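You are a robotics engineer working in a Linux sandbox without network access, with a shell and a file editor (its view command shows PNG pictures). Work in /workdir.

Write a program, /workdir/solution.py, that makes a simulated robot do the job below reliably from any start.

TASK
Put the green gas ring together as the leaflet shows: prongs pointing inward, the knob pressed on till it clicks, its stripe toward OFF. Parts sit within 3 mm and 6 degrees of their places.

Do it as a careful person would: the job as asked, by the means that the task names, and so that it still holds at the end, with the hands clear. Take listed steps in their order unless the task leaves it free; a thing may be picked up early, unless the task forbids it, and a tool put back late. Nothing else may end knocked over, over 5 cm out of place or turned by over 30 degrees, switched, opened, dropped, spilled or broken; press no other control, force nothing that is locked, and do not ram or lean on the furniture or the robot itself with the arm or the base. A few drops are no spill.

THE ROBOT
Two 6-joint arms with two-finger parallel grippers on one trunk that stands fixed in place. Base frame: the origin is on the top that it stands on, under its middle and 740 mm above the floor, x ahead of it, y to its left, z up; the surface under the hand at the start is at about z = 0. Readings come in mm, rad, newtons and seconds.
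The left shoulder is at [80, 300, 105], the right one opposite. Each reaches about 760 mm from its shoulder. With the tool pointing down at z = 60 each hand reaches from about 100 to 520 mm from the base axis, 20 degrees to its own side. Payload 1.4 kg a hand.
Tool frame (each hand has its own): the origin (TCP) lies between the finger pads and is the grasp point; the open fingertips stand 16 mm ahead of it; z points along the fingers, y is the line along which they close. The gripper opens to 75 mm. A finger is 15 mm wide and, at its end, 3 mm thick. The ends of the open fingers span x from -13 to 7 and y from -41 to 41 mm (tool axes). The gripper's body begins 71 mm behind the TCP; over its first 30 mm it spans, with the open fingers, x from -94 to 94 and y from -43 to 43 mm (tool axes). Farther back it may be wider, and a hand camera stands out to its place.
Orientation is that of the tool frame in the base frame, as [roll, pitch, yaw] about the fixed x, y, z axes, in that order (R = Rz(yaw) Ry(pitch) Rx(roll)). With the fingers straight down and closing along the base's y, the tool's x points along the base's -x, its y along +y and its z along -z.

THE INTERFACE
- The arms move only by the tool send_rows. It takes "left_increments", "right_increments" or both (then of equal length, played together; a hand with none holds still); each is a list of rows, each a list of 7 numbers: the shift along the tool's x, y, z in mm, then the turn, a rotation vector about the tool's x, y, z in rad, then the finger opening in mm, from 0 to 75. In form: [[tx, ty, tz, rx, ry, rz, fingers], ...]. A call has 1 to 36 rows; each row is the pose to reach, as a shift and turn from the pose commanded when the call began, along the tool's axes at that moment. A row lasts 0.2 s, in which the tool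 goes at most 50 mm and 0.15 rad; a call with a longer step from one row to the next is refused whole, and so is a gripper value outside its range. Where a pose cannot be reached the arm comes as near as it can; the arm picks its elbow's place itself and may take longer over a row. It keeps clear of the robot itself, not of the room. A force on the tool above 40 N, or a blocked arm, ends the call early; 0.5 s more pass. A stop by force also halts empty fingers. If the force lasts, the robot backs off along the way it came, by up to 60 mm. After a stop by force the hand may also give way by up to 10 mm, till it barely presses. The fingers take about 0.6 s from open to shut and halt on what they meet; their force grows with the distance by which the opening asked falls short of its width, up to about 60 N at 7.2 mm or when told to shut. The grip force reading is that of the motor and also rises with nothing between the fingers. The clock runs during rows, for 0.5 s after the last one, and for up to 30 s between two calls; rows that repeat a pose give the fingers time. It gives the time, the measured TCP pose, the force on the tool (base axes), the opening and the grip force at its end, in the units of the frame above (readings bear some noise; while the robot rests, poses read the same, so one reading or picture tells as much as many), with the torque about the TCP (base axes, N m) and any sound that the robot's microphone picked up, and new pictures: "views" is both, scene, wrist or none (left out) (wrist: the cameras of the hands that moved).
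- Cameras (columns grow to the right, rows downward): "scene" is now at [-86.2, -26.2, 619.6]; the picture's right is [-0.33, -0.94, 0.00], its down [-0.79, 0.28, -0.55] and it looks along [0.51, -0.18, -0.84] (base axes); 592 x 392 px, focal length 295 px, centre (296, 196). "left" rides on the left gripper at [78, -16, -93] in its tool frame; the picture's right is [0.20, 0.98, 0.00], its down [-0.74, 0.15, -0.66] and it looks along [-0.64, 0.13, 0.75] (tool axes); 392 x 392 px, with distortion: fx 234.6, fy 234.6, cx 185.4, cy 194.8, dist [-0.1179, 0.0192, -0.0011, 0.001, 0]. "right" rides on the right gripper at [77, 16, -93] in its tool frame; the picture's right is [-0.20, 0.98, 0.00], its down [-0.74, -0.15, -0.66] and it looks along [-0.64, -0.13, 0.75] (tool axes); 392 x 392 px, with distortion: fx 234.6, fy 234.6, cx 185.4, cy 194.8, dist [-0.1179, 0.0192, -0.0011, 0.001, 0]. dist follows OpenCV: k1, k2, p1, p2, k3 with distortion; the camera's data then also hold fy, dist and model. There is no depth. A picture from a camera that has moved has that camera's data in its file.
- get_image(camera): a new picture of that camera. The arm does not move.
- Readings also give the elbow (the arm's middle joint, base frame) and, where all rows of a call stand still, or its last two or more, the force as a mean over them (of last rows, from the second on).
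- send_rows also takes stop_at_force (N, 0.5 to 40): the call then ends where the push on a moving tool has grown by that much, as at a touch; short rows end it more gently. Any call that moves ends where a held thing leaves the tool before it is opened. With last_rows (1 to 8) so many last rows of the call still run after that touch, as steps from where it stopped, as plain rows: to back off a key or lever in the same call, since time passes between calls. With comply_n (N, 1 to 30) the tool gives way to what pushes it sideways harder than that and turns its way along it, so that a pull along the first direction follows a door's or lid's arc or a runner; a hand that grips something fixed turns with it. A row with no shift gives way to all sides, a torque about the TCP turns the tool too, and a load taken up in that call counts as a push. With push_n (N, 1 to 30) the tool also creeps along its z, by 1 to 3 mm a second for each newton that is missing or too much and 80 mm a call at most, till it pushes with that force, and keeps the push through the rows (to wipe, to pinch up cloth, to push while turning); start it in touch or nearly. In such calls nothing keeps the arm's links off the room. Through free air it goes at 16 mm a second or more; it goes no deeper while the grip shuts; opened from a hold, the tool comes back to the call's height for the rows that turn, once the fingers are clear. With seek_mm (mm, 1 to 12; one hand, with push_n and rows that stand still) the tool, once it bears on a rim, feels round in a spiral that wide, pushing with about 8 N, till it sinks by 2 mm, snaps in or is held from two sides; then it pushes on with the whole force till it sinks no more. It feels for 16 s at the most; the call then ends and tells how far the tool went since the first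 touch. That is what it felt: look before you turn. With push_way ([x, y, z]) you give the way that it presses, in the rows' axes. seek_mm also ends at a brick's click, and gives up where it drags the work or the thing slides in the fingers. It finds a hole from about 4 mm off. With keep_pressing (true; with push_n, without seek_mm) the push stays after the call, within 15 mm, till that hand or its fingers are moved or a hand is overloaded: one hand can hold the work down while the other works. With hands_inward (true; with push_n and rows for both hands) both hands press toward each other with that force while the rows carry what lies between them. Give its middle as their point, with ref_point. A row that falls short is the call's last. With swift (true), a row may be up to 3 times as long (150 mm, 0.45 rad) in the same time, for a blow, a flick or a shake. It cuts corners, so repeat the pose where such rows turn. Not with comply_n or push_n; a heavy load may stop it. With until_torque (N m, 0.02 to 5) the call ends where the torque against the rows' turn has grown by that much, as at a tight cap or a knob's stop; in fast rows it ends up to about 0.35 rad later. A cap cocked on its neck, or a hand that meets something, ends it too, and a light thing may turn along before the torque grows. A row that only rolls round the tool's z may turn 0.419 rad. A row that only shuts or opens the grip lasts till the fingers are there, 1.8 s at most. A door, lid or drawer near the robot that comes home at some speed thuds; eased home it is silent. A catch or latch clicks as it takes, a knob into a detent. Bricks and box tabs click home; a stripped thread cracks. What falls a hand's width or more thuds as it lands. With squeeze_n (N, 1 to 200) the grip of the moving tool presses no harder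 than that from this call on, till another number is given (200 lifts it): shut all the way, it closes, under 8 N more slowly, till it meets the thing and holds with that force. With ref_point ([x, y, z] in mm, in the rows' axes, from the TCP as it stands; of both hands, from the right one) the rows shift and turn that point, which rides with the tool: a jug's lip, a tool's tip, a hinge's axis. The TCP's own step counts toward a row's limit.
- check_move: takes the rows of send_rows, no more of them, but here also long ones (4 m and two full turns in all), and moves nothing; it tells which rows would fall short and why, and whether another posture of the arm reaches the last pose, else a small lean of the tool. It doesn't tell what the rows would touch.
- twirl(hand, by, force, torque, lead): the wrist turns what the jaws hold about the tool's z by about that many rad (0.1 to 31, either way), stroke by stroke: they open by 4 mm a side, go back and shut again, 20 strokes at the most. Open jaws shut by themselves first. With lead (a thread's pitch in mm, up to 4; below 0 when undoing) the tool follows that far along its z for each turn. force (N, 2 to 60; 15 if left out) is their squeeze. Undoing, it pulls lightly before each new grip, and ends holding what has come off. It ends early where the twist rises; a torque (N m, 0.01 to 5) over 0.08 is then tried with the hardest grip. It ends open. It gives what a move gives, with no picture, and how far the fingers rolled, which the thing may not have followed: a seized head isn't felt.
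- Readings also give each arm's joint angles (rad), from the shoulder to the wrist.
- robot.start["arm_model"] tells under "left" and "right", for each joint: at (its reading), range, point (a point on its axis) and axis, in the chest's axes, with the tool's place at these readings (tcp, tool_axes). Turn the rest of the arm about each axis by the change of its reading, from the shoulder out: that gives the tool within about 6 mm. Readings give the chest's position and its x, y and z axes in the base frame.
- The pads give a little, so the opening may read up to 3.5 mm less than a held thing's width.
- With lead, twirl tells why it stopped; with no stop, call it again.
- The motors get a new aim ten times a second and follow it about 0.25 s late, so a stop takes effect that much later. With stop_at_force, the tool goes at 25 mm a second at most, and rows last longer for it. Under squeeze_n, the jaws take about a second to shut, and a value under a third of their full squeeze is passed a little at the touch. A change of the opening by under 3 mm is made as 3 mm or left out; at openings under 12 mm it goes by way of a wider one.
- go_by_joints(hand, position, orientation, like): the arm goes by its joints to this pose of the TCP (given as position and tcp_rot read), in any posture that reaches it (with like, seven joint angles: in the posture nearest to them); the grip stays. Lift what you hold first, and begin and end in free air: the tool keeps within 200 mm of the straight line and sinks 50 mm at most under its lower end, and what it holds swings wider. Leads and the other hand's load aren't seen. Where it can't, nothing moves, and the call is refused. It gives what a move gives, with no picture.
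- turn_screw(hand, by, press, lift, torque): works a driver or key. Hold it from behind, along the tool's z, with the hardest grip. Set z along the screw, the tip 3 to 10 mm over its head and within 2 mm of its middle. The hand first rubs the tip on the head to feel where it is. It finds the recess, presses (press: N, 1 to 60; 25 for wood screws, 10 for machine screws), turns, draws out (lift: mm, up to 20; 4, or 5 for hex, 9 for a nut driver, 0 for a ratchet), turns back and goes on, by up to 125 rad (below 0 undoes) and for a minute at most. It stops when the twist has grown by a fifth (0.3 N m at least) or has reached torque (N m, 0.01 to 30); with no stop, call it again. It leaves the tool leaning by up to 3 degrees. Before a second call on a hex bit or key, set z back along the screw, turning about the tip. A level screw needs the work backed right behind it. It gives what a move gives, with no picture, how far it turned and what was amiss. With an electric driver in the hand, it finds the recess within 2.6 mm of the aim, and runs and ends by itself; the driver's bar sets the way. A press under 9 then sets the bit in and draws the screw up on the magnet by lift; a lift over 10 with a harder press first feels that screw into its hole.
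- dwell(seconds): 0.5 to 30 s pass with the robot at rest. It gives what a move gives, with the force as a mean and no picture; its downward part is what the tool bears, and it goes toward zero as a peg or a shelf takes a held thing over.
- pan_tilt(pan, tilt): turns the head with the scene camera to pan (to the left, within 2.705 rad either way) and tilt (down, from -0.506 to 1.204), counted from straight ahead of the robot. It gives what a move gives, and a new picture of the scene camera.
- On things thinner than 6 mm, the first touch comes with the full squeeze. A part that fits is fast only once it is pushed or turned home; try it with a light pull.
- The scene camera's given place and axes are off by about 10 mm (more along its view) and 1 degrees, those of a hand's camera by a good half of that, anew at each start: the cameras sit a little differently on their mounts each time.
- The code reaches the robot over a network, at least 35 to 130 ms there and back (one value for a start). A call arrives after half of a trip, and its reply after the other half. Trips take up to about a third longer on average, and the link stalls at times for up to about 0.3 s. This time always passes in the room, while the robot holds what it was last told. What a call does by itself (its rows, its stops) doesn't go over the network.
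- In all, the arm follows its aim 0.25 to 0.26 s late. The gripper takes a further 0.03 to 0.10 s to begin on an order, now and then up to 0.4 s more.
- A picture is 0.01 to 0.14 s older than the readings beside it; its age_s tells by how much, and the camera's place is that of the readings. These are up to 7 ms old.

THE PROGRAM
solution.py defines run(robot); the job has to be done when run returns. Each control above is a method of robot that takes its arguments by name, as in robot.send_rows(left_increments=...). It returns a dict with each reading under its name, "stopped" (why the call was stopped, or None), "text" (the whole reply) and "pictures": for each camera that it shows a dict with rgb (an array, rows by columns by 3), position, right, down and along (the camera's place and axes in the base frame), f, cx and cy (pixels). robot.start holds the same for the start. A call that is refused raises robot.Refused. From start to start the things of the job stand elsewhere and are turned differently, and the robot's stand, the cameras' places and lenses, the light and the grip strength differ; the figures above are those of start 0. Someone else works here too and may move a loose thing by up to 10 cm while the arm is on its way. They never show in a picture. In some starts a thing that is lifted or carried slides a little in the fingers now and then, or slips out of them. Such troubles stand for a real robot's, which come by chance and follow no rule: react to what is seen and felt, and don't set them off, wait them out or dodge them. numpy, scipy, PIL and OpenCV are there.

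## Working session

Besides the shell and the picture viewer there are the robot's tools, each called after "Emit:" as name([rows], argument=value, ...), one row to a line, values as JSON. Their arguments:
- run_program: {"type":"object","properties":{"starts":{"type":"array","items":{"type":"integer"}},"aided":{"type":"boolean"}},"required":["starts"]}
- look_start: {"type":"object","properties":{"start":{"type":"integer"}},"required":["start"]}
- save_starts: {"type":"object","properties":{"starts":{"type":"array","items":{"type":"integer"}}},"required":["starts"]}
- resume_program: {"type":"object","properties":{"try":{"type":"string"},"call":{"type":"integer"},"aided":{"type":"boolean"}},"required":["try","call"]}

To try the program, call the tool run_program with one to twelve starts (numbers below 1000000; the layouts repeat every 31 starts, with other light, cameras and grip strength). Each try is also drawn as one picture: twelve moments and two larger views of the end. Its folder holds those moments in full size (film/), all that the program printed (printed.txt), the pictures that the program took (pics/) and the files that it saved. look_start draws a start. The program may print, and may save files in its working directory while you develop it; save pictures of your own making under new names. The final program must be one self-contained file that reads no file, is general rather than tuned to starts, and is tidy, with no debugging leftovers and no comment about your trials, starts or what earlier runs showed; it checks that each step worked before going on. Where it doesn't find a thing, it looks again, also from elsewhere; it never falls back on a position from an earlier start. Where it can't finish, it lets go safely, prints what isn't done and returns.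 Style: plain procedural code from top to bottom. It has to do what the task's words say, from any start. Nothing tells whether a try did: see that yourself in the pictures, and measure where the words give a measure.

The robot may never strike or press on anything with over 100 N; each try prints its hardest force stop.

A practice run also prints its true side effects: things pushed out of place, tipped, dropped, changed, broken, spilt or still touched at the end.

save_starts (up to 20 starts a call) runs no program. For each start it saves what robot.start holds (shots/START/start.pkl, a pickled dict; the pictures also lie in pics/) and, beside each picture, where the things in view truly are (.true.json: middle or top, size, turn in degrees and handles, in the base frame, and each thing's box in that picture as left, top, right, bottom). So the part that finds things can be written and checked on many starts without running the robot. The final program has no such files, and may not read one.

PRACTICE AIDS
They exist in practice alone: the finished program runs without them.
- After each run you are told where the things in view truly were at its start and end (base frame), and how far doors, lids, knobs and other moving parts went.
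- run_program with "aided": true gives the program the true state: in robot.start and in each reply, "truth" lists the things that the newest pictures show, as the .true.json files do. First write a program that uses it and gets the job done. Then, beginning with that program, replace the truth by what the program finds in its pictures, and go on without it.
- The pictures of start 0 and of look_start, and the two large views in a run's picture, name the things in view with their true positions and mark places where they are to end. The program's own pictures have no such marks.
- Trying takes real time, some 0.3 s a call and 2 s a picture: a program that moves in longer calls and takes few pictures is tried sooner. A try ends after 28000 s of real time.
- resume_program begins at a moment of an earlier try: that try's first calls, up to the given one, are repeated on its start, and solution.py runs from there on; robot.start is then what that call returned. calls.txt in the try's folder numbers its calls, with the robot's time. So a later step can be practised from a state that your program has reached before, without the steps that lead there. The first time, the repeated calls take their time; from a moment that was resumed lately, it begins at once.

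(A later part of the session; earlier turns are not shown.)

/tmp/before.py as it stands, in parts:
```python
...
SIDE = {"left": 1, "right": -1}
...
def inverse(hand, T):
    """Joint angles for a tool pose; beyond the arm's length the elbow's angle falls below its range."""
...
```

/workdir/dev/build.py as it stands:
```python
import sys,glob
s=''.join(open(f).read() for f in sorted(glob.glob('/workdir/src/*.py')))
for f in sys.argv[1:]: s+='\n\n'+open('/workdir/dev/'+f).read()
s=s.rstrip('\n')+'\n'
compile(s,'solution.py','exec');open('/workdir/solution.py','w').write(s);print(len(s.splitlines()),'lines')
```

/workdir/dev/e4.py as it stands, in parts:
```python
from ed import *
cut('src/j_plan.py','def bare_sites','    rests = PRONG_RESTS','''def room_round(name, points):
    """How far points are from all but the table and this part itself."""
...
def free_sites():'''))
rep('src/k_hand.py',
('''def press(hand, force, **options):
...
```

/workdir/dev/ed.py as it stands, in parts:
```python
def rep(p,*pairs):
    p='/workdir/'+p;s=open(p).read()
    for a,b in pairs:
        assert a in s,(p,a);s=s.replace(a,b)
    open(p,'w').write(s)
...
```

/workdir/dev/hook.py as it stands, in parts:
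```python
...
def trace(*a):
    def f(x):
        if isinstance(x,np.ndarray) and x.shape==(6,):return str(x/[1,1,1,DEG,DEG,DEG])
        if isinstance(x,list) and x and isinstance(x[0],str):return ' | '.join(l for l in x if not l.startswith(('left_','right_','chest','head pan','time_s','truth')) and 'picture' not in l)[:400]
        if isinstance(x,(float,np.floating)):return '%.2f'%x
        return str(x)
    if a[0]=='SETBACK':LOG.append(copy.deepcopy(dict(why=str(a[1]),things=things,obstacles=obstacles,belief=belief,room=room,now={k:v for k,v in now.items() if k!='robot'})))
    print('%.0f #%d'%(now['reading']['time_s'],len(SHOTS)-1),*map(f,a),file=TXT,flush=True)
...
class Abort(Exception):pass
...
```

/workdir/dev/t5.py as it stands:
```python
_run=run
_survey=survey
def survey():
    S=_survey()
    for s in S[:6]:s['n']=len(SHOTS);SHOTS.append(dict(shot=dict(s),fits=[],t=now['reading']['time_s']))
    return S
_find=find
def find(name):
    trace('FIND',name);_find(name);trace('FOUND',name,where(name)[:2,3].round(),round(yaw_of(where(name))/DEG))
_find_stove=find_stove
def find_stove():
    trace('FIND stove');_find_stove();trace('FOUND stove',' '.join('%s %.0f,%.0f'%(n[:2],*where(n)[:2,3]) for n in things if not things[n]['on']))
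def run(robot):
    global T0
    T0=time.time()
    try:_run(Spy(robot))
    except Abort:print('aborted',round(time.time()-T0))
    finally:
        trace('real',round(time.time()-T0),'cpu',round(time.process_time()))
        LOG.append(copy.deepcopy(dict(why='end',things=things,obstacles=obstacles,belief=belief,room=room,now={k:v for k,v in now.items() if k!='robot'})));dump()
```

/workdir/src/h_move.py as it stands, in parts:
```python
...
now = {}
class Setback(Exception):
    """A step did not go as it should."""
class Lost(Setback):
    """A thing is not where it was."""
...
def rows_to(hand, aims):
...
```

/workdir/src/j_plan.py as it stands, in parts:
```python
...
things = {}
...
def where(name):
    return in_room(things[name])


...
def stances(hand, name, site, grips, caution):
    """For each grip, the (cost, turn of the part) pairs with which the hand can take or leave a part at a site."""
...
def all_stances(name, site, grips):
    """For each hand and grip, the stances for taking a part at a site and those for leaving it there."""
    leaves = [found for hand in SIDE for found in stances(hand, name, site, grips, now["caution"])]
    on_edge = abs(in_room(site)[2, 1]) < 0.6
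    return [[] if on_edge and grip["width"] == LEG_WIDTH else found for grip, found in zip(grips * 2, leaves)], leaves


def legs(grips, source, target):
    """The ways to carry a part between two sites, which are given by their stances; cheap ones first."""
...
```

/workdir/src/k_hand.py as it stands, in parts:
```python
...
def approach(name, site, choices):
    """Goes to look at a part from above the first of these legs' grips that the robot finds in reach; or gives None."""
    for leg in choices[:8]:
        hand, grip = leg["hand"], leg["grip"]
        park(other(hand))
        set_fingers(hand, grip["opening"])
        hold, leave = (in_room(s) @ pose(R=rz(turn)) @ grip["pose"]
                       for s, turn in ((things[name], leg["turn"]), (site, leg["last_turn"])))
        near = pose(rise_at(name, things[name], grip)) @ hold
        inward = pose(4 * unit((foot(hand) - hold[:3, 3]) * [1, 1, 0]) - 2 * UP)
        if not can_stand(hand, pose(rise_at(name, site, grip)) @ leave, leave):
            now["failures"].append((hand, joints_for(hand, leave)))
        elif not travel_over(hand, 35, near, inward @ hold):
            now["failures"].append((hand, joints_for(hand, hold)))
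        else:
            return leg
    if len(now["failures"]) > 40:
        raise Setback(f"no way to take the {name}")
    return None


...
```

View /workdir/runs/036_start330/film.png

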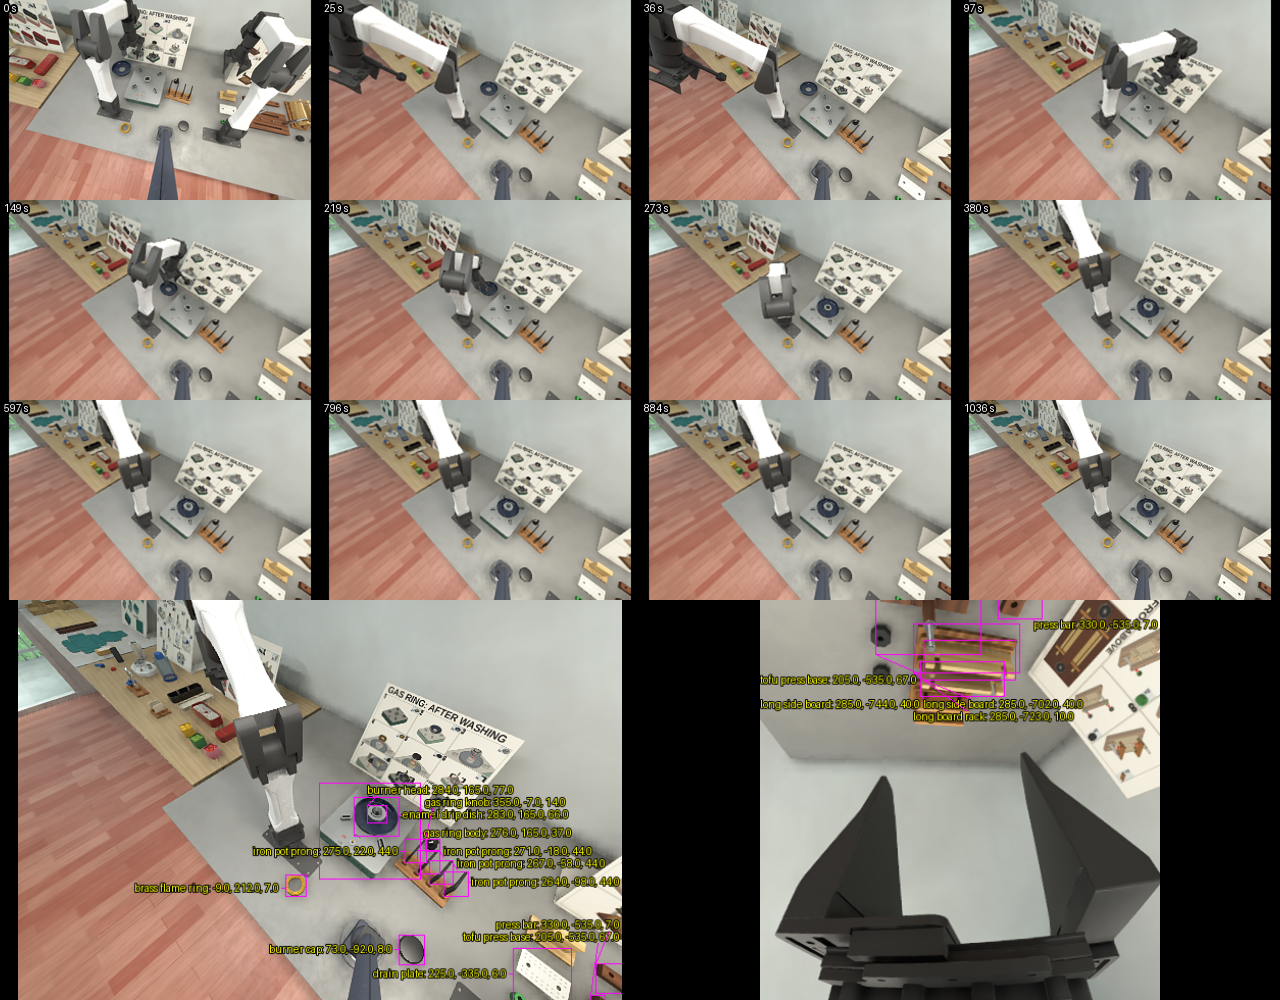

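```bash
cd /workdir; cat src/l_find.py
```

```text
# ---------------------------------------------------------------------------
# Finding things: the head's camera suggests places, and a hand's camera confirms them
# ---------------------------------------------------------------------------

# Against the table, as logarithms: the least and most brightness, and the least and most of blue over red.
LOOKS = {"dish": (-1.3, -0.2, 0.15, 0.8), "ring": (-1.2, 0.3, -2.0, -0.45), "head": (-0.4, 0.6, -0.03, 0.12),
         "cap": (-1.5, -0.35, -0.06, 0.1), "knob": (-2.2, -0.45, -0.06, 0.12)}


def robot_balls(eye):
    """The mast and both arms with their loads, but for the limb that carries this camera."""
    balls = [(-30, 0, 0, 45)] + [(*apply(MAST, [-35, 0, z]), 50) for z in range(50, 400, 25) if eye]
    for hand in SIDE:
        (shoulder, elbow, wrist, roller), T = links(hand, joints(hand))
        base = foot(hand) * [1, 1, 0]
        balls += [(*(base + [x, y, 0]), 16) for x in (-18, 0, 18) for y in range(-84, 85, 14)]
        balls += [(*p, 34) for p in np.linspace(base + 20 * UP, shoulder, 5)]
        balls += [(*p, r) for p, r in zip(np.linspace(shoulder, elbow, 12), np.linspace(34, 54, 12))]
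        if hand != eye:
            balls += [(*p, 38) for p in [*np.linspace(elbow, wrist, 10), roller]]
            balls += [(*apply(T, ball[:3]), max(ball[3], 18)) for ball in carried_balls(hand)]
    return np.array(balls)


def beside_robot(shot, camera):
    mask, balls = np.zeros(shot["rgb"].shape[:2], np.uint8), robot_balls(shot.get("hand"))
    for X, radius in zip(apply(inv(camera), balls[:, :3]), balls[:, 3]):
        if X[2] > max(radius, 0.45 * norm(X)):
            cv2.circle(mask, tuple(project(shot, X).round().astype(int)), int(radius * shot["f"] / X[2]), 1, -1)
    return mask == 0


def close_shot(hand):
    shot = without_load(snap(hand))
    return dict(shot, camera=camera_of(shot), free=shot["free"] & beside_robot(shot, camera_of(shot)))


def survey():
    """Pictures of the whole table from hands and head, with the arms folded, each time another way, then upright."""
    folded, shots = folded_posture((OUTWARD, 0.0, -0.6, 0.6)[now["surveys"] % 4]), []
    now["surveys"] += 1
    for postures in ([folded], [folded_posture(BACKWARD), upright_posture(BACKWARD)]):
        for hand, q in product(SIDE, postures):
            rest(hand, q)
        shots = shots or [close_shot(hand) for hand in SIDE]
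        for pan in (-0.75, 0.0, 0.75):
            shot = dict(call("pan_tilt", pan=pan, tilt=0.95)["pictures"]["scene"])
            shot["camera"] = pose(shot["position"], np.array([shot["right"], shot["down"], shot["along"]]).T)
            shots.append(dict(shot, free=beside_robot(shot, shot["camera"])))
    return shots[::-1]


def look_at(point, distance=240, along=np.zeros(3)):
    """A picture of a point from the nearest hand that can see it, each time from somewhere else; or None."""
    now["looks"] += 1
    for hand in sorted(SIDE, key=lambda h: norm(point - foot(h)) + 200 * (h in now["held"])):
        if viewpoints(hand, point, distance):
            park(other(hand))
            calibrate(hand)
            if any(travel(hand, q) for q in viewpoints(hand, point, distance, now["looks"], along)[:8]):
                return close_shot(hand)
    return None


def look_at_site(name, site):
    """A close picture of a part's site; a prong is seen face on."""
    T = in_room(site)
    return look_at(apply(T, [0, 0, 20]), 190, T[:3, 1] * (name in PRONGS))


def calibrate(hand):
    """Learns the camera's mount from the fingers, and the joints' offsets from unlike views of the stove."""
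    if hand in now["calibrated"]:
        return
    forget_arm(hand)
    for opening in (20, 75):
        set_fingers(hand, opening)
        sight_fingers(snap(hand))
    seen = []
    for q in viewpoints(hand, apply(where("stove"), [-20, 0, 60]), 210, now["looks"]):
        if len(seen) < 3 and all(abs(q[5] - p[5]) > 0.6 for p in seen) and travel(hand, q):
            see_base(snap(hand), "stove", afresh=True)
            seen.append(q)
    now["calibrated"].add(hand)


def settled_fit(shot, shape, T, covariance):
    """The fit of a shape near T (base frame), with its pose put back flat on the table."""
    fit = locate(shot, shape, inv(shot["camera"]) @ T, covariance, tries=3)
    if fit:
        U = shot["camera"] @ fit["pose"]
        eye, middle = shot["camera"][:3, 3], U[:3, 3]
        fit["place"] = flat(*(eye + (middle - eye) * eye[2] / (eye[2] - middle[2]))[:2], yaw_of(U))
    return fit


def stove_in(shot, thorough):
    """The stove's fit in a picture, or None. It is sought near what looks green, or all over the table."""
    centre, radius = np.array([300.0, 0.0]), 700
    if not thorough:
        places = grid_round(centre, radius, 6) + 30 * UP
        X = apply(inv(shot["camera"]), places)
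        u, v = project(shot, X[in_picture(shot, X)]).round().astype(int).T
        red, green, blue = np.log(shot["rgb"][v, u] + 4.0).T
        greens = places[in_picture(shot, X)][(green - red > 0.3) & (green - blue > 0) & (green - blue < 0.4)]
        if (greens[:, 0] < 600).sum() < 8:
            return None
        centre, radius = np.median(greens[greens[:, 0] < 600], axis=0), 230
    found = scan(shot, loaded("stove"), centre, radius, np.arange(-75, 76, 5) * DEG, 6)
    fits = [settled_fit(shot, loaded("stove"), T, spread(8, 8, 8, 1.5, 1.5, 3)) for _, T in found]
    return max([fit for fit in fits if fit and fit["share"] > 0.5], key=evidence, default=None)


def evidence(fit):
    return fit["share"] * min(fit["amount"], 120)


def find_stove():
    """Finds the stove and, the first time, what stands round it."""
    shots = survey()
    fits = ([fit for shot in shots if (fit := stove_in(shot, False))]
            or [fit for shot in shots if (fit := stove_in(shot, True))])
    if not fits:
        raise Lost("stove")
    T = max(fits, key=evidence)["place"]
    trace("  stove", [int(100 * f["share"]) for f in fits])
    note("stove", T)
    suppose("stove", T, on_table(14, 2))
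    if "frame" not in room:
        room.update(frame=T, back=150)
        obstacles["leaflet"] = leaning_box(T @ pose([135, 0, 0]), -330, 330)
        find_leaflet(shots, 25)
        for names in (["rack"], list(LOOKS)):
            for _, name, place in best_apart([s for shot in shots for s in spot(shot, names, T[:3, 3], 560)]):
                note(name, place)
        widen_fence()
    now["lost"].discard("stove")
    if shot := look_at(apply(T, [-20, 0, 60])):
        see_base(shot, "stove", afresh=True)


def apart_from(shot, names):
    """The same picture with the pixels of these things left out."""
    covers = [covered(shot, shape_of(name), inv(shot["camera"]) @ where(name), 2) for name in names]
    return dict(shot, free=shot["free"] & ~np.any(covers, axis=0))


def find_leaflet(shots, pad):
    """Makes the leaflet behind the stove an obstacle, if one of these pictures shows it."""
    behind, yaws, found = apply(where("stove"), [190, 0, 0]), yaw_of(where("stove")) + np.arange(-18, 19, 3) * DEG, []
    for shot in shots:
        shot = apart_from(shot, [name for name in things if name in obstacles and name != "leaflet"])
        for score, T in scan(shot, BASES["leaflet"], behind, 190, yaws, 6)[:2]:
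            fit = settled_fit(shot, BASES["leaflet"], T, spread(5, 5, 6, 1, 1, 2))
            if fit and score + fit["share"] > 0.88:
                found.append((score + fit["share"], fit["place"]))
    if found:
        T = max(found, key=lambda f: f[0])[1]
        trace("  leaflet", T[:2, 3])
        things["leaflet"] = dict(pose=T, on=None)
        obstacles["leaflet"] = leaning_box(T @ pose([-pad, 0, 0]), -210 - pad, 210 + pad)
        room["back"] = (inv(room["frame"]) @ T)[0, 3]
    widen_fence()
    return bool(found)


def measure_leaflet():
    """Takes a closer look at the leaflet."""
    T = where("leaflet") if "leaflet" in things else where("stove") @ pose([190, 0, 0])
    for _ in range(3):
        shot = look_at(apply(T, [20, -50, 45]), 320)
        if shot and find_leaflet([shot], 8):
            break
    now["lost"].discard("leaflet")


def widen_fence():
    """Sets the fence round all places that the kit has been seen at."""
    room["kit"] += [apply(where(name), circle(radius_of(name), 0, 8))
                    for name in things if name in obstacles and name != "leaflet"]
    sideways = apply(inv(room["frame"]), np.vstack(room["kit"]))[:, 1]
    fence(room["frame"], room["back"], min(sideways.min(), -300), max(sideways.max(), 300))


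def unlikeness(shot, name, T):
    """How far the colours on and round a part at T (camera frame) are from those of that part on the bare table."""
    body = covered(shot, shape_of(name), T, 0).astype(np.uint8)
    size = np.sqrt(body.sum())
    inside = ~widened(1 - body, 1) & shot["free"]
    around = widened(body, int(3 + size / 6)) & ~widened(body, int(2 + size / 20)) & shot["free"]
    if inside.sum() < 0.4 * body.sum() or around.sum() < 8:
        return 1.0
    colours = np.log(shot["rgb"] + 4.0)
    table = np.median(colours[around], axis=0)
    part, near = np.median(colours[inside], axis=0) - table, colours[around] - table
    darkest, brightest, reddest, bluest = LOOKS[name]

    def beyond(value, low, high):
        return max(low - value, value - high, 0)

    return (0.6 * np.mean((np.abs(near.mean(1)) > 0.25) | (np.ptp(near, axis=1) > 0.12))
            + 0.3 * beyond(part.mean(), darkest, brightest) + 2 * beyond(part[2] - part[0], reddest, bluest)
            + 2 * beyond(table[0] - table[2], -0.14, 0.18))


def shown(shot, shape, fit):
    """How much a fit counts: less if much of the shape is out of sight."""
    return min(1, 0.3 + fit["amount"] / visible_edges(shot, shape, fit["pose"], cropped=False)["weight"].sum())


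def spot(shot, names, centre, radius):
    """(rating, name, pose) for the places where a picture seems to show one of these things on the table."""
    shot = apart_from(shot, [name for name, site in things.items() if name in obstacles and name not in names
                             and site["on"] not in names and (name not in LOOKS or site["on"])])
    fixed = [obstacles[name] for name in ("stove", "leaflet", "wall", "mast's foot", *SIDE)]
    found = []
    for name in names:
        shape = loaded(name) if name == "rack" else shape_of(name)
        yaws, step = {"rack": (np.arange(0, 360, 12), 8), "knob": (np.arange(0, 360, 45), 4)}.get(name, ([0], 4))
        for _, T in scan(shot, shape, centre, radius, np.multiply(yaws, DEG), step):
            fit = settled_fit(shot, shape, T, spread(step, step, 4, 1, 1, 180 / len(yaws) if len(yaws) > 1 else 0.1))
            if fit and name == "knob" and turned_round(shot, fit["pose"]):
                fit = settled_fit(shot, shape, fit["place"] @ pose(R=rz(np.pi)), spread(2, 2, 4, 1, 1, 8))
            if fit and gaps(fit["place"][None, :3, 3] + 30 * UP, 0, fixed).min() > -25:
                unlike = unlikeness(shot, name, fit["pose"]) if name in LOOKS else 0
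                found.append((fit["share"] * shown(shot, shape, fit) - unlike, name, fit["place"]))
    return sorted([sighting for sighting in found if sighting[0] > 0.25], key=lambda sighting: -sighting[0])


def best_apart(sightings):
    """The best sighting of each thing, where no better one of another thing lies."""
    best = []
    for rating, name, T in sorted(sightings, key=lambda sighting: -sighting[0]):
        if all(name != n and norm((T - U)[:3, 3]) > 0.9 * (radius_of(name) + radius_of(n)) for _, n, U in best):
            best.append((rating, name, T))
    return best


def rivals(name):
    """The things that are looked for together, so that none is taken for another."""
    held = [h["name"] for h in now["held"].values()]
    return [name] if name == "rack" else [n for n in LOOKS if n not in held and (n == name or not on_stove(n))]


def places_to_look(name):
    """Where it was last; what new pictures suggest; what the arms hide from the head; and then all round the stove."""
    stove, last = where("stove")[:3, 3], now["last place"].get(name)
    if last is not None:
        yield from (last, last)
    shots = survey()
    sightings = [s for shot in shots for s in spot(shot, rivals(name), stove, 620)]
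    yield from [T[:3, 3] for rating, n, T in best_apart(sightings) if n == name and rating > 0.4]
    eye = shots[0]["camera"][:3, 3]
    hidden_places = [eye + (foot(hand) * [1, 1, 0] + z * UP - eye) * eye[2] / (eye[2] - z)
                     for hand in SIDE for z in (150, 350)]
    places = [p for p in hidden_places if norm(p - stove) < 560] + [T[:3, 3] for _, n, T in sightings if n == name][:4]
    places += sorted(grid_round(stove, 520, 170), key=lambda p: norm(p - (stove if last is None else last)))
    for i, place in enumerate(places):
        if gaps(place[None], 0, [obstacles["wall"]])[0] > 80 and all(norm(place - p) > 60 for p in places[:i]):
            yield place


def found_at(name, site):
    """Looks for a part at a site on the stove."""
    for _ in range(2):
        shot = look_at_site(name, site)
        fit = shot and see_placed(shot, name, site)
        if fit and fit["share"] > 0.42 and norm(fit["miss"][:2]) < 4 and fit["miss"][2] < 10:
            now["lost"].discard(name)
            note(name, site["pose"], site["on"])
            check_placed(name, shot)
            return True
    return False


def find(name):
    """Searches for the rack or a loose part till a hand's camera shows it clearly."""
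    if name in ORDER[:4] and norm((now["last place"].get(name, np.inf) - where("stove")[:3, 3])[:2]) < 25:
        if found_at(name, dict(pose=kind_of(name)["seats"][0], on="stove")):
            return
    for place in places_to_look(name):
        for _ in range(3):
            shot = look_at(place)
            sightings = best_apart(spot(shot, rivals(name), place, 260)) if shot else []
            trace("  spot", name, " ".join(f"{n} {r:.2f}" for r, n, _ in sightings))
            for rating, n, T in sightings:
                if rating > 0.46 and (n == name or n not in things or norm((where(n) - T)[:3, 3]) < 140):
                    note(n, T)
                    now["lost"].discard(n)
            if name not in now["lost"]:
                return widen_fence()
            place = next((T[:3, 3] for _, n, T in sightings if n == name), None)
            if place is None:
                break
    raise Setback(f"the {name} is nowhere to be seen")


# ---------------------------------------------------------------------------
# Finding a prong that may lie anyhow, by its dark outline in pictures from several sides
# ---------------------------------------------------------------------------

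PRONG_MIDDLE = np.array([4.0, 0.0, 42.0])
PRONG_POINTS = np.array([(x, 0, z) for x, z in product(np.arange(-8, 50, 5.3), np.arange(2.5, 68, 5.25))
                         if cv2.pointPolygonTest(np.float32(PRONG_OUTLINE), (x, z), True) > 1]) - PRONG_MIDDLE


def iron_map(shot):
    """1 where a picture is as dark and colourless as the fingers, 0 where a known thing explains that, else -1."""
    colours = np.log(cv2.GaussianBlur(shot["rgb"].astype(np.float32), (0, 0), 0.7) + 10)
    fingers = above_gripper() & covered(shot, fingers_shape(shot["opening"]), inv(mount(shot["hand"])), 0)
    dark, usual = (np.median(colours[pixels], axis=0) for pixels in (fingers, shot["free"]))
    iron = np.clip(((dark + usual).mean() / 2 - colours.mean(2)) / 0.15, -1, 1)
    iron = np.minimum(iron, np.clip((0.2 - np.ptp(colours - dark, axis=2)) / 0.06, -1, 1))
    for name in set(things) & set(obstacles) - {"stove", "rack", "dish"}:
        iron[covered(shot, shape_of(name), inv(shot["camera"]) @ where(name), 4) & (iron > 0)] = 0
    return np.float32(iron * shot["free"])


def iron_at(shot, iron, points):
    return cv2.remap(iron, np.float32(project(shot, apply(inv(shot["camera"]), points))), None, cv2.INTER_LINEAR)


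def outlined_prongs(shots, place):
    """Unlike poses near a place in which a prong covers much iron in all these pictures and sinks into nothing."""
    rng, maps, height_over = np.random.default_rng(0), [iron_map(shot) for shot in shots], relief("", pose(place))
    grid = grid_round(place, 150, 4)[:, None] + np.arange(2, 130, 4)[:, None] * UP
    seeds = grid[sum(iron_at(shot, cv2.dilate(iron, np.ones((3, 3))), grid) for shot, iron in zip(shots, maps)) > 1.5]
    seeds = seeds[height_over(seeds) > -10]
    if len(seeds) < 10:
        return []

    def rate(middles, turns, blur):
        R = turns.as_matrix()
        points, total = middles[:, None] + PRONG_POINTS @ R.transpose(0, 2, 1), 0
        for shot, iron in zip(shots, maps):
            facing = np.abs((R[:, :, 1] * unit(middles - shot["camera"][:3, 3])).sum(1))
            cover = iron_at(shot, cv2.GaussianBlur(iron, (0, 0), blur), points).mean(1)
            total += (0.3 + facing) * np.maximum(cover, -0.5)
        return total + 0.15 * np.clip(height_over(points.reshape(-1, 3)), -10, 0).reshape(len(R), -1).mean(1)

    middles, turns = rng.choice(seeds, 30000), Rotation.random(30000, rng)
    for keep, size in ((600, 4), (300, 3), (150, 2), (80, 1.4), (60, 1), (40, 0.6)):
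        best = np.argsort(-rate(middles, turns, size))[:keep].repeat(30)
        jitter = size * rng.normal(size=(len(best), 6)) * (np.arange(len(best)) % 30 > 0)[:, None]
        middles, turns = middles[best] + jitter[:, :3], Rotation.from_rotvec(2.5 * DEG * jitter[:, 3:]) * turns[best]
        best = np.arange(0, len(best), 30) + rate(middles, turns, size).reshape(-1, 30).argmax(1)
        middles, turns = middles[best], turns[best]
    ratings, chosen = rate(middles, turns, 1), []
    for i in np.argsort(-ratings)[:(ratings > 0.5).sum()]:
        if all(norm(middles[i] - middles[j]) + 40 * (turns[i] * turns[j].inv()).magnitude() > 8 for j in chosen):
            chosen.append(i)
    trace("  outlined", len(seeds), ratings[chosen[:5]])
    return [pose(middles[i], turns[i].as_matrix()) @ pose(-PRONG_MIDDLE) for i in chosen[:5]]


def measured_prong(shots, T):
    """How well the edges in these pictures agree with a prong near T, and the pose that they give together."""
    shape, noise = moved(shape_of("prong"), pose(-PRONG_MIDDLE)), spread(1.3, 1.3, 1.3, 1, 1, 1)
    T, views = T @ pose(PRONG_MIDDLE), [inv(shot["camera"]) for shot in shots]
    stove = apply(where("stove") @ pose(-UP), BASES["stove"]["triangles"])
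    for size in (4, 3, 2, 1.3):
        fits = [locate(shot, shape, view @ T, spread(*[size] * 6), [apply(view, stove)], 3)
                for shot, view in zip(shots, views)]
        information, pull = np.linalg.inv(spread(*[3 * size] * 6)), np.zeros(6)
        for shot, fit in zip(shots, fits):
            if fit and fit["share"] > 0.3:
                weight = fit["information"] @ np.linalg.inv(np.eye(6) + noise @ fit["information"])
                information, pull = information + weight, pull + weight @ twist_to(T, shot["camera"] @ fit["pose"])
        T = nudge(T, np.linalg.solve(information, pull))
    merits = [fit["merit"] * shown(shot, shape, fit) if fit else 0 for shot, fit in zip(shots, fits)]
    trace("  measured", np.array(merits), T[:3, 3], T[2, :3])
    return np.mean(merits), T @ pose(-PRONG_MIDDLE)


def note_prong(name, T):
    """Records a prong as standing in a slot or socket, or else as lying at T."""
    now["lost"].discard(name)
    for site in free_sites():
        miss = twist_to(in_room(site), T)
        if norm(miss[:3]) < 9 and norm(miss[3:]) < 12 * DEG:
            note(name, site["pose"], site["on"])
            return check_placed(name, None)
    normal, middle = T[:3, 1] * np.sign(T[2, 1]), apply(T, PRONG_MIDDLE)
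    for height in np.add((0, PLATE_TOP), PRONG_THICKNESS / 2):
        if normal[2] > np.cos(5 * DEG) and abs(middle[2] - height) < 5:
            T = pose([*middle[:2], height], rot(np.cross(normal, UP)) @ T[:3, :3]) @ pose(-PRONG_MIDDLE)
    note(name, T)


def prong_near(name, place):
    """The merit and pose of the likeliest prong in new pictures of a place."""
    height = PLATE_TOP * (gaps(place[None], 0, [obstacles["stove"]])[0] < 10)
    obstacles[name, "perhaps"] = box(pose(place), [-70, -70, 0], [70, 70, height + 65])
    shots = [look_at(place + (height + 15) * UP, 230, rz(now["looks"] * 60 * DEG)[:, 0]) for _ in range(3)]
    shots = [shot for shot in shots if shot]
    found = [measured_prong(shots, T) for T in outlined_prongs(shots, place)] if len(shots) > 1 else []
    return max(found, key=lambda f: f[0], default=(0, None))


def find_prong(name):
    """Searches outward from where it was last; a doubtful find gets more looks, aimed right at it."""
    last = now["last place"][name]
    for place in [last, *sorted(grid_round(last, 260, 170), key=lambda p: norm(p - last))[1:]]:
        found = [prong_near(name, place)]
        while len(found) < 3 and 0.25 < found[-1][0] < 0.66:
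            found.append(prong_near(name, apply(found[-1][1], PRONG_MIDDLE) * [1, 1, 0]))
        merit, T = max(found, key=lambda f: f[0])
        if merit > 0.37:
            return note_prong(name, T)
    raise Hopeless(f"the {name} has fallen out of sight")
```

```bash
cd /workdir; cat src/f_belief.py; ls dev/*.py | tr '\n' ' '; cat dev/ed.py
```

```text
# ---------------------------------------------------------------------------
# What the pictures have taught: one Kalman filter for the joints' offsets, the cameras' mounts,
# the poses of the stove and of the loose thing that is being looked at, and a level shift of each arm
# ---------------------------------------------------------------------------

OFFSETS = {"left": slice(0, 6), "right": slice(12, 18)}
MOUNT = {"left": slice(6, 12), "right": slice(18, 24)}
SLOT = {"stove": slice(24, 30), "loose": slice(30, 36)}
SHIFT = {"left": slice(36, 38), "right": slice(38, 40)}
DRAWN_MOUNT = {hand: pose([77.6, -16 * s, -93.4], rz(-11.71 * DEG * s) @ ry(-41.03 * DEG) @ rz(np.pi / 2))
               for hand, s in SIDE.items()}
PICTURE_NOISE = spread(1.2, 1.0, 1.1, 0.28, 0.28, 0.28)

belief = {}


def begin_belief():
    belief.update(mean=np.zeros(40), covariance=np.eye(40))
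    for hand in SIDE:
        restart(MOUNT[hand], 0, spread(3.5, 3.5, 7, 0.35, 0.35, 0.35))
        forget_arm(hand)


def restart(rows, mean, covariance):
    P = belief["covariance"]
    P[rows], P[:, rows] = 0, 0
    belief["mean"][rows], P[rows, rows] = mean, covariance


def forget_arm(hand):
    restart(OFFSETS[hand], 0, np.diag(np.array([1.3, 0.7, 0.7, 2, 2, 3]) * DEG) ** 2)
    restart(SHIFT[hand], 0, np.diag([7, 7]) ** 2)


def on_table(mm, degrees):
    return spread(mm, mm, 0.01, 0.001, 0.001, degrees)


def suppose(slot, T, covariance):
    """Forgets where a thing was and takes it to be about at T."""
    belief[slot] = T[:3, :3]
    restart(SLOT[slot], np.r_[T[:3, 3], 0, 0, 0], covariance)


def flat(x, y, yaw=0.0):
    return pose([x, y, 0], rz(yaw))


def place_of(slot, mean=None):
    state = (belief["mean"] if mean is None else mean)[SLOT[slot]]
    return pose(state[:3], rot(state[3:]) @ belief[slot])


def mount(hand, mean=None):
    return nudge(DRAWN_MOUNT[hand], (belief["mean"] if mean is None else mean)[MOUNT[hand]])


def true_tool(hand, q, mean=None):
    mean = belief["mean"] if mean is None else mean
    return flat(*mean[SHIFT[hand]]) @ forward(hand, q + mean[OFFSETS[hand]])


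def joints_for(hand, T):
    """The readings at which the tool truly is at T."""
    return inverse(hand, flat(*-belief["mean"][SHIFT[hand]]) @ T) - belief["mean"][OFFSETS[hand]]


def camera_of(shot, mean=None):
    return true_tool(shot["hand"], shot["joints"], mean) @ mount(shot["hand"], mean)


def sight(shot, shape, expected, noise, enough):
    """Fits a shape whose pose in the camera's frame is expected(mean), give or take the noise, and learns from it."""
    mean, P = belief["mean"], belief["covariance"]
    guess = expected(mean)
    H = np.array([twist_to(guess, expected(mean + 1e-4 * e)) / 1e-4 for e in np.eye(len(mean))]).T
    C = H @ P @ H.T + noise
    fit = locate(shot, shape, guess, C)
    while fit and fit["share"] < 0.55 and (again := locate(shot, shape, fit["pose"], C / 2, tries=10)):
        if again["share"] < fit["share"] + 0.06:
            break
        fit = again
    if fit is None or fit["merit"] < enough:
        return None
    belief["mean"] = mean + P @ H.T @ np.linalg.solve(C, twist_to(guess, fit["pose"]))
    gain = fit["information"] @ np.linalg.inv(np.eye(6) + C @ fit["information"])
    P = P - P @ H.T @ gain @ H @ P
    belief["covariance"] = (P + P.T) / 2
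    return fit


def sight_fingers(shot):
    return sight(dict(shot, free=above_gripper()), fingers_shape(shot["opening"]),
                 lambda mean: inv(mount(shot["hand"], mean)), spread(0.2, 0.2, 0.2, 0.05, 0.05, 0.05), 0.45)


def sight_standing(shot, slot, shape, enough):
    """Fits a thing that is at rest in the room."""
    def expected(mean):
        return inv(camera_of(shot, mean)) @ place_of(slot, mean)

    A = adjoint(inv(expected(belief["mean"])))
    return sight(shot, shape, expected, A @ PICTURE_NOISE @ A.T, enough)


def above_gripper():
    free = np.ones((392, 392), bool)
    free[292:] = False
    return free


def beside_fingers(shot):
    """The pixels of a hand's picture that the gripper leaves free."""
    return above_gripper() & ~covered(shot, fingers_shape(shot["opening"]), inv(mount(shot["hand"])))


dev/build.py dev/cal1.py dev/cal2.py dev/data.py dev/de1.py dev/de2.py dev/de3.py dev/de4.py dev/de5.py dev/de6.py dev/e1.py dev/e2.py dev/e26.py dev/e27.py dev/e28.py dev/e29.py dev/e3.py dev/e4.py dev/e40.py dev/e41.py dev/e42.py dev/e43.py dev/e5.py dev/e6.py dev/ed.py dev/fi0.py dev/fi1.py dev/final.py dev/final_v1.py dev/h1.py dev/h2.py dev/h3.py dev/h4.py dev/h5.py dev/h6.py dev/h7.py dev/hook.py dev/k1.py dev/k2.py dev/k3.py dev/k4.py dev/k5.py dev/k6.py dev/kn1.py dev/kn2.py dev/kn3.py dev/kn4.py dev/lay.py dev/lint.py dev/m2.py dev/meas035.py dev/mkh.py dev/mont.py dev/pa1.py dev/pa2.py dev/pr1.py dev/pv.py dev/q1.py dev/q10.py dev/q11.py dev/q12.py dev/q13.py dev/q14.py dev/q15.py dev/q16.py dev/q17.py dev/q18.py dev/q19.py dev/q2.py dev/q20.py dev/q21.py dev/q22.py dev/q23.py dev/q24.py dev/q25.py dev/q26.py dev/q27.py dev/q3.py dev/q30.py dev/q31.py dev/q32.py dev/q33.py dev/q34.py dev/q35.py dev/q36.py dev/q37.py dev/q38.py dev/q39.py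 dev/q4.py dev/q40.py dev/q41.py dev/q42.py dev/q43.py dev/q44.py dev/q45.py dev/q46.py dev/q47.py dev/q48.py dev/q48a.py dev/q49.py dev/q5.py dev/q50.py dev/q51.py dev/q52.py dev/q53.py dev/q6.py dev/q60.py dev/q61.py dev/q62.py dev/q63.py dev/q64.py dev/q65.py dev/q66.py dev/q67.py dev/q68.py dev/q69.py dev/q7.py dev/q70.py dev/q8.py dev/q9.py dev/sc1.py dev/sc2.py dev/st1.py dev/st2.py dev/st3.py dev/sum.py dev/sv.py dev/t1.py dev/t10.py dev/t2.py dev/t3.py dev/t4.py dev/t5.py dev/t6.py dev/t7.py dev/t8.py dev/t9.py dev/tx.py dev/v0.py dev/x_base.py dev/x_kin.py dev/x_look.py dev/xl.py dev/z1.py dev/z2.py dev/z3.py dev/z4.py dev/z5.py dev/z6.py dev/z7.py dev/zv.py dev/zw.py def rep(p,*pairs):
    p='/workdir/'+p;s=open(p).read()
    for a,b in pairs:
        assert a in s,(p,a);s=s.replace(a,b)
    open(p,'w').write(s)
def cut(p,a,b,new):
    p='/workdir/'+p;s=open(p).read();i=s.index(a);j=s.index(b,i) if b else len(s)
    open(p,'w').write(s[:i]+new+s[j:])
```

```bash
cd /workdir/dev; python3 - <<'E'
from ed import rep
rep('src/j_plan.py',('''    """For each hand and grip, the stances for taking a part at a site and those for leaving it there."""
    leaves = [found for hand in SIDE for found in stances(hand, name, site, grips, now["caution"])]
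''','''    """For each hand and grip, the stances for taking a part at a site and those for leaving it there.

    Tighter stances come into question as failures pile up.
    """
    caution = now["caution"] / 2 ** (len(now["failures"]) // 16)
    leaves = [found for hand in SIDE for found in stances(hand, name, site, grips, caution)]
'''))
rep('src/k_hand.py',('''        raise Setback(f"no way to take the {name}")
''','''        raise Setback(f"no way to take the {name}") if things[name]["on"] else Lost(name)
'''))
E
cat > t11.py <<'E'
MAXSET=3;CAP=1100
def in_reach(hand,aims):
    some=[aims[int(i)] for i in np.linspace(0,len(aims)-1,min(len(aims),36)).round()]
    try:t=now['robot'].check_move(**rows_to(hand,some))['text']
    except now['robot'].Refused as e:t='REFUSED %s'%e
    ok='every row is in reach' in t
    if not ok:trace('  no reach',hand,inverse(hand,aims[-1]).round(2).tolist(),len(aims),t[:300].replace('\n',' '))
    return ok
_approach=approach
def approach(name,site,choices):
    trace('APPROACH',name,where(name)[:2,3],len(now['failures']),site['on'],{h:sum(l['hand']==h for l in choices) for h in SIDE},[(l['hand'][0],round(float(l['cost']),1),l['grip']['width']) for l in choices[:8]])
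    if name=='ring' and not now['failures']:LOG.append(copy.deepcopy(dict(why='ring',things=things,obstacles=obstacles,belief=belief,room=room,now={k:v for k,v in now.items() if k!='robot'})))
    if name.startswith('prong'):raise Abort()
    return _approach(name,site,choices)
E
python3 build.py hook.py t5.py t11.py
```

```text
2563 lines
```

Emit:
run_program(starts=[330,361,392,423])

```text
start 330: the program ran to its end; ended at 600 s after 422 calls; force stops 0; side effects: none; picture: runs/037_start330/film.png
truly, at the start (base frame, mm): gas ring body middle [276.0, 165.0, 37.0], turned -90.0 degrees; enamel drip dish middle [367.0, 375.0, 10.0], turned -177.0 degrees; burner head middle [141.0, 420.0, 16.0], turned 132.0 degrees; brass flame ring middle [-9.0, 212.0, 7.0], turned -119.0 degrees; burner cap middle [73.0, -92.0, 8.0], turned -72.0 degrees; iron pot prong middle [275.0, 22.0, 44.0], turned 174.0 degrees; iron pot prong middle [271.0, -18.0, 44.0], turned 174.0 degrees; iron pot prong middle [267.0, -58.0, 44.0], turned 174.0 degrees; iron pot prong middle [264.0, -98.0, 44.0], turned 174.0 degrees; gas ring knob middle [355.0, -7.0, 14.0], turned 51.0 degrees; wooden plunger middle [320.0, -335.0, 29.0], turned -90.0 degrees; leaflet middle [557.0, 182.0, 133.0], turned -91.0 degrees; drain plate middle [225.0, -335.0, 6.0], turned -90.0 degrees; leaflet middle [519.0, -535.0, 133.0], turned -90.0 degrees; press bar middle [330.0, -535.0, 7.0], turned -90.0 degrees; rubber buffer middle [147.0, -305.0, 8.0], turned 90.0 degrees
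truly, at the end (base frame, mm): gas ring body middle [276.0, 165.0, 37.0], turned -90.0 degrees; enamel drip dish middle [284.0, 165.0, 66.0], turned 112.0 degrees; burner head middle [284.0, 165.0, 77.0], turned 144.0 degrees; brass flame ring middle [284.0, 166.0, 93.0], turned -120.0 degrees; burner cap middle [284.0, 166.0, 102.0], turned -72.0 degrees; iron pot prong middle [275.0, 22.0, 44.0], turned 174.0 degrees; iron pot prong middle [271.0, -18.0, 44.0], turned 174.0 degrees; iron pot prong middle [267.0, -58.0, 44.0], turned 174.0 degrees; iron pot prong middle [264.0, -98.0, 44.0], turned 174.0 degrees; gas ring knob middle [355.0, -7.0, 14.0], turned 51.0 degrees; support rack middle [249.0, -36.0, 12.0], turned -96.0 degrees; leaflet middle [557.0, 182.0, 133.0], turned -91.0 degrees; tofu press base middle [205.0, -535.0, 67.0], turned -90.0 degrees; long side board middle [285.0, -702.0, 40.0], turned -180.0 degrees; press bar middle [330.0, -535.0, 7.0], turned -90.0 degrees; long side board middle [285.0, -744.0, 40.0], turned -180.0 degrees
aborted 628

start 361: the program ran to its end; ended at 477 s after 237 calls; force stops 0; side effects: none; picture: runs/037_start361/film.png
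truly, at the start (base frame, mm): gas ring body middle [276.0, 165.0, 37.0], turned -90.0 degrees; enamel drip dish middle [367.0, 375.0, 10.0], turned -177.0 degrees; burner head middle [141.0, 420.0, 16.0], turned 132.0 degrees; brass flame ring middle [-9.0, 212.0, 7.0], turned -119.0 degrees; burner cap middle [73.0, -92.0, 8.0], turned -72.0 degrees; iron pot prong middle [275.0, 22.0, 44.0], turned 174.0 degrees; iron pot prong middle [271.0, -18.0, 44.0], turned 174.0 degrees; iron pot prong middle [267.0, -58.0, 44.0], turned 174.0 degrees; iron pot prong middle [264.0, -98.0, 44.0], turned 174.0 degrees; gas ring knob middle [355.0, -7.0, 14.0], turned 51.0 degrees; wooden plunger middle [320.0, -335.0, 29.0], turned -90.0 degrees; leaflet middle [557.0, 182.0, 133.0], turned -91.0 degrees; drain plate middle [225.0, -335.0, 6.0], turned -90.0 degrees; leaflet middle [519.0, -535.0, 133.0], turned -90.0 degrees; press bar middle [330.0, -535.0, 7.0], turned -90.0 degrees; rubber buffer middle [147.0, -305.0, 8.0], turned 90.0 degrees
truly, at the end (base frame, mm): gas ring body middle [276.0, 165.0, 37.0], turned -90.0 degrees; enamel drip dish middle [283.0, 166.0, 66.0], turned 111.0 degrees; burner head middle [284.0, 166.0, 77.0], turned 143.0 degrees; brass flame ring middle [284.0, 166.0, 93.0], turned -155.0 degrees; burner cap middle [284.0, 166.0, 102.0], turned -73.0 degrees; iron pot prong middle [275.0, 22.0, 44.0], turned 174.0 degrees; iron pot prong middle [271.0, -18.0, 44.0], turned 174.0 degrees; iron pot prong middle [267.0, -58.0, 44.0], turned 174.0 degrees; iron pot prong middle [264.0, -98.0, 44.0], turned 174.0 degrees; gas ring knob middle [355.0, -7.0, 14.0], turned 51.0 degrees; support rack middle [249.0, -36.0, 12.0], turned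 -96.0 degrees; leaflet middle [557.0, 182.0, 133.0], turned -91.0 degrees; tofu press base middle [205.0, -535.0, 67.0], turned -90.0 degrees; long side board middle [285.0, -702.0, 40.0], turned -180.0 degrees; press bar middle [330.0, -535.0, 7.0], turned -90.0 degrees; long side board middle [285.0, -744.0, 40.0], turned -180.0 degrees
aborted 487

start 392: the program ran to its end; ended at 805 s after 374 calls; force stops 0; side effects: gr crown is still touched; picture: runs/037_start392/film.png
truly, at the start (base frame, mm): gas ring body middle [276.0, 165.0, 37.0], turned -90.0 degrees; enamel drip dish middle [367.0, 375.0, 10.0], turned -177.0 degrees; burner head middle [141.0, 420.0, 16.0], turned 132.0 degrees; brass flame ring middle [-9.0, 212.0, 7.0], turned -119.0 degrees; burner cap middle [73.0, -92.0, 8.0], turned -72.0 degrees; iron pot prong middle [275.0, 22.0, 44.0], turned 174.0 degrees; iron pot prong middle [271.0, -18.0, 44.0], turned 174.0 degrees; iron pot prong middle [267.0, -58.0, 44.0], turned 174.0 degrees; iron pot prong middle [264.0, -98.0, 44.0], turned 174.0 degrees; gas ring knob middle [355.0, -7.0, 14.0], turned 51.0 degrees; wooden plunger middle [320.0, -335.0, 29.0], turned -90.0 degrees; leaflet middle [557.0, 182.0, 133.0], turned -91.0 degrees; drain plate middle [225.0, -335.0, 6.0], turned -90.0 degrees; leaflet middle [519.0, -535.0, 133.0], turned -90.0 degrees; press bar middle [330.0, -535.0, 7.0], turned -90.0 degrees; rubber buffer middle [147.0, -305.0, 8.0], turned 90.0 degrees
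truly, at the end (base frame, mm): gas ring body middle [276.0, 165.0, 37.0], turned -90.0 degrees; enamel drip dish middle [285.0, 165.0, 66.0], turned 112.0 degrees; burner head middle [284.0, 165.0, 77.0], turned 144.0 degrees; brass flame ring middle [-9.0, 213.0, 7.0], turned -118.0 degrees; burner cap middle [73.0, -92.0, 8.0], turned -72.0 degrees; iron pot prong middle [275.0, 22.0, 44.0], turned 174.0 degrees; iron pot prong middle [271.0, -18.0, 44.0], turned 174.0 degrees; iron pot prong middle [267.0, -58.0, 44.0], turned 174.0 degrees; iron pot prong middle [264.0, -98.0, 44.0], turned 174.0 degrees; gas ring knob middle [355.0, -7.0, 14.0], turned 51.0 degrees; support rack middle [249.0, -36.0, 12.0], turned -96.0 degrees; tomato cup middle [125.0, 815.0, 21.0], turned -76.0 degrees
aborted 822

start 423: the program ran to its end; ended at 548 s after 279 calls; force stops 0; side effects: none; picture: runs/037_start423/film.png
truly, at the start (base frame, mm): gas ring body middle [276.0, 165.0, 37.0], turned -90.0 degrees; enamel drip dish middle [367.0, 375.0, 10.0], turned -177.0 degrees; burner head middle [141.0, 420.0, 16.0], turned 132.0 degrees; brass flame ring middle [-9.0, 212.0, 7.0], turned -119.0 degrees; burner cap middle [73.0, -92.0, 8.0], turned -72.0 degrees; iron pot prong middle [275.0, 22.0, 44.0], turned 174.0 degrees; iron pot prong middle [271.0, -18.0, 44.0], turned 174.0 degrees; iron pot prong middle [267.0, -58.0, 44.0], turned 174.0 degrees; iron pot prong middle [264.0, -98.0, 44.0], turned 174.0 degrees; gas ring knob middle [355.0, -7.0, 14.0], turned 51.0 degrees; wooden plunger middle [320.0, -335.0, 29.0], turned -90.0 degrees; leaflet middle [557.0, 182.0, 133.0], turned -91.0 degrees; drain plate middle [225.0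, -335.0, 6.0], turned -90.0 degrees; leaflet middle [519.0, -535.0, 133.0], turned -90.0 degrees; press bar middle [330.0, -535.0, 7.0], turned -90.0 degrees; rubber buffer middle [147.0, -305.0, 8.0], turned 90.0 degrees
truly, at the end (base frame, mm): gas ring body middle [276.0, 165.0, 37.0], turned -90.0 degrees; enamel drip dish middle [284.0, 164.0, 66.0], turned 112.0 degrees; burner head middle [284.0, 165.0, 77.0], turned 68.0 degrees; burner cap middle [285.0, 165.0, 102.0], turned 166.0 degrees; iron pot prong middle [275.0, 22.0, 44.0], turned 174.0 degrees; iron pot prong middle [271.0, -18.0, 44.0], turned 174.0 degrees; iron pot prong middle [267.0, -58.0, 44.0], turned 174.0 degrees; iron pot prong middle [264.0, -98.0, 44.0], turned 174.0 degrees; gas ring knob middle [355.0, -7.0, 14.0], turned 51.0 degrees; support rack middle [249.0, -36.0, 12.0], turned -96.0 degrees; leaflet middle [557.0, 182.0, 133.0], turned -91.0 degrees; tofu press base middle [205.0, -535.0, 67.0], turned -90.0 degrees; long side board middle [285.0, -702.0, 40.0], turned -180.0 degrees; press bar middle [330.0, -535.0, 7.0], turned -90.0 degrees; long side board middle [285.0, -744.0, 40.0], turned -180.0 degrees; long board rack middle [285.0, -723.0, 10.0], turned -90.0 degrees
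aborted 527
```

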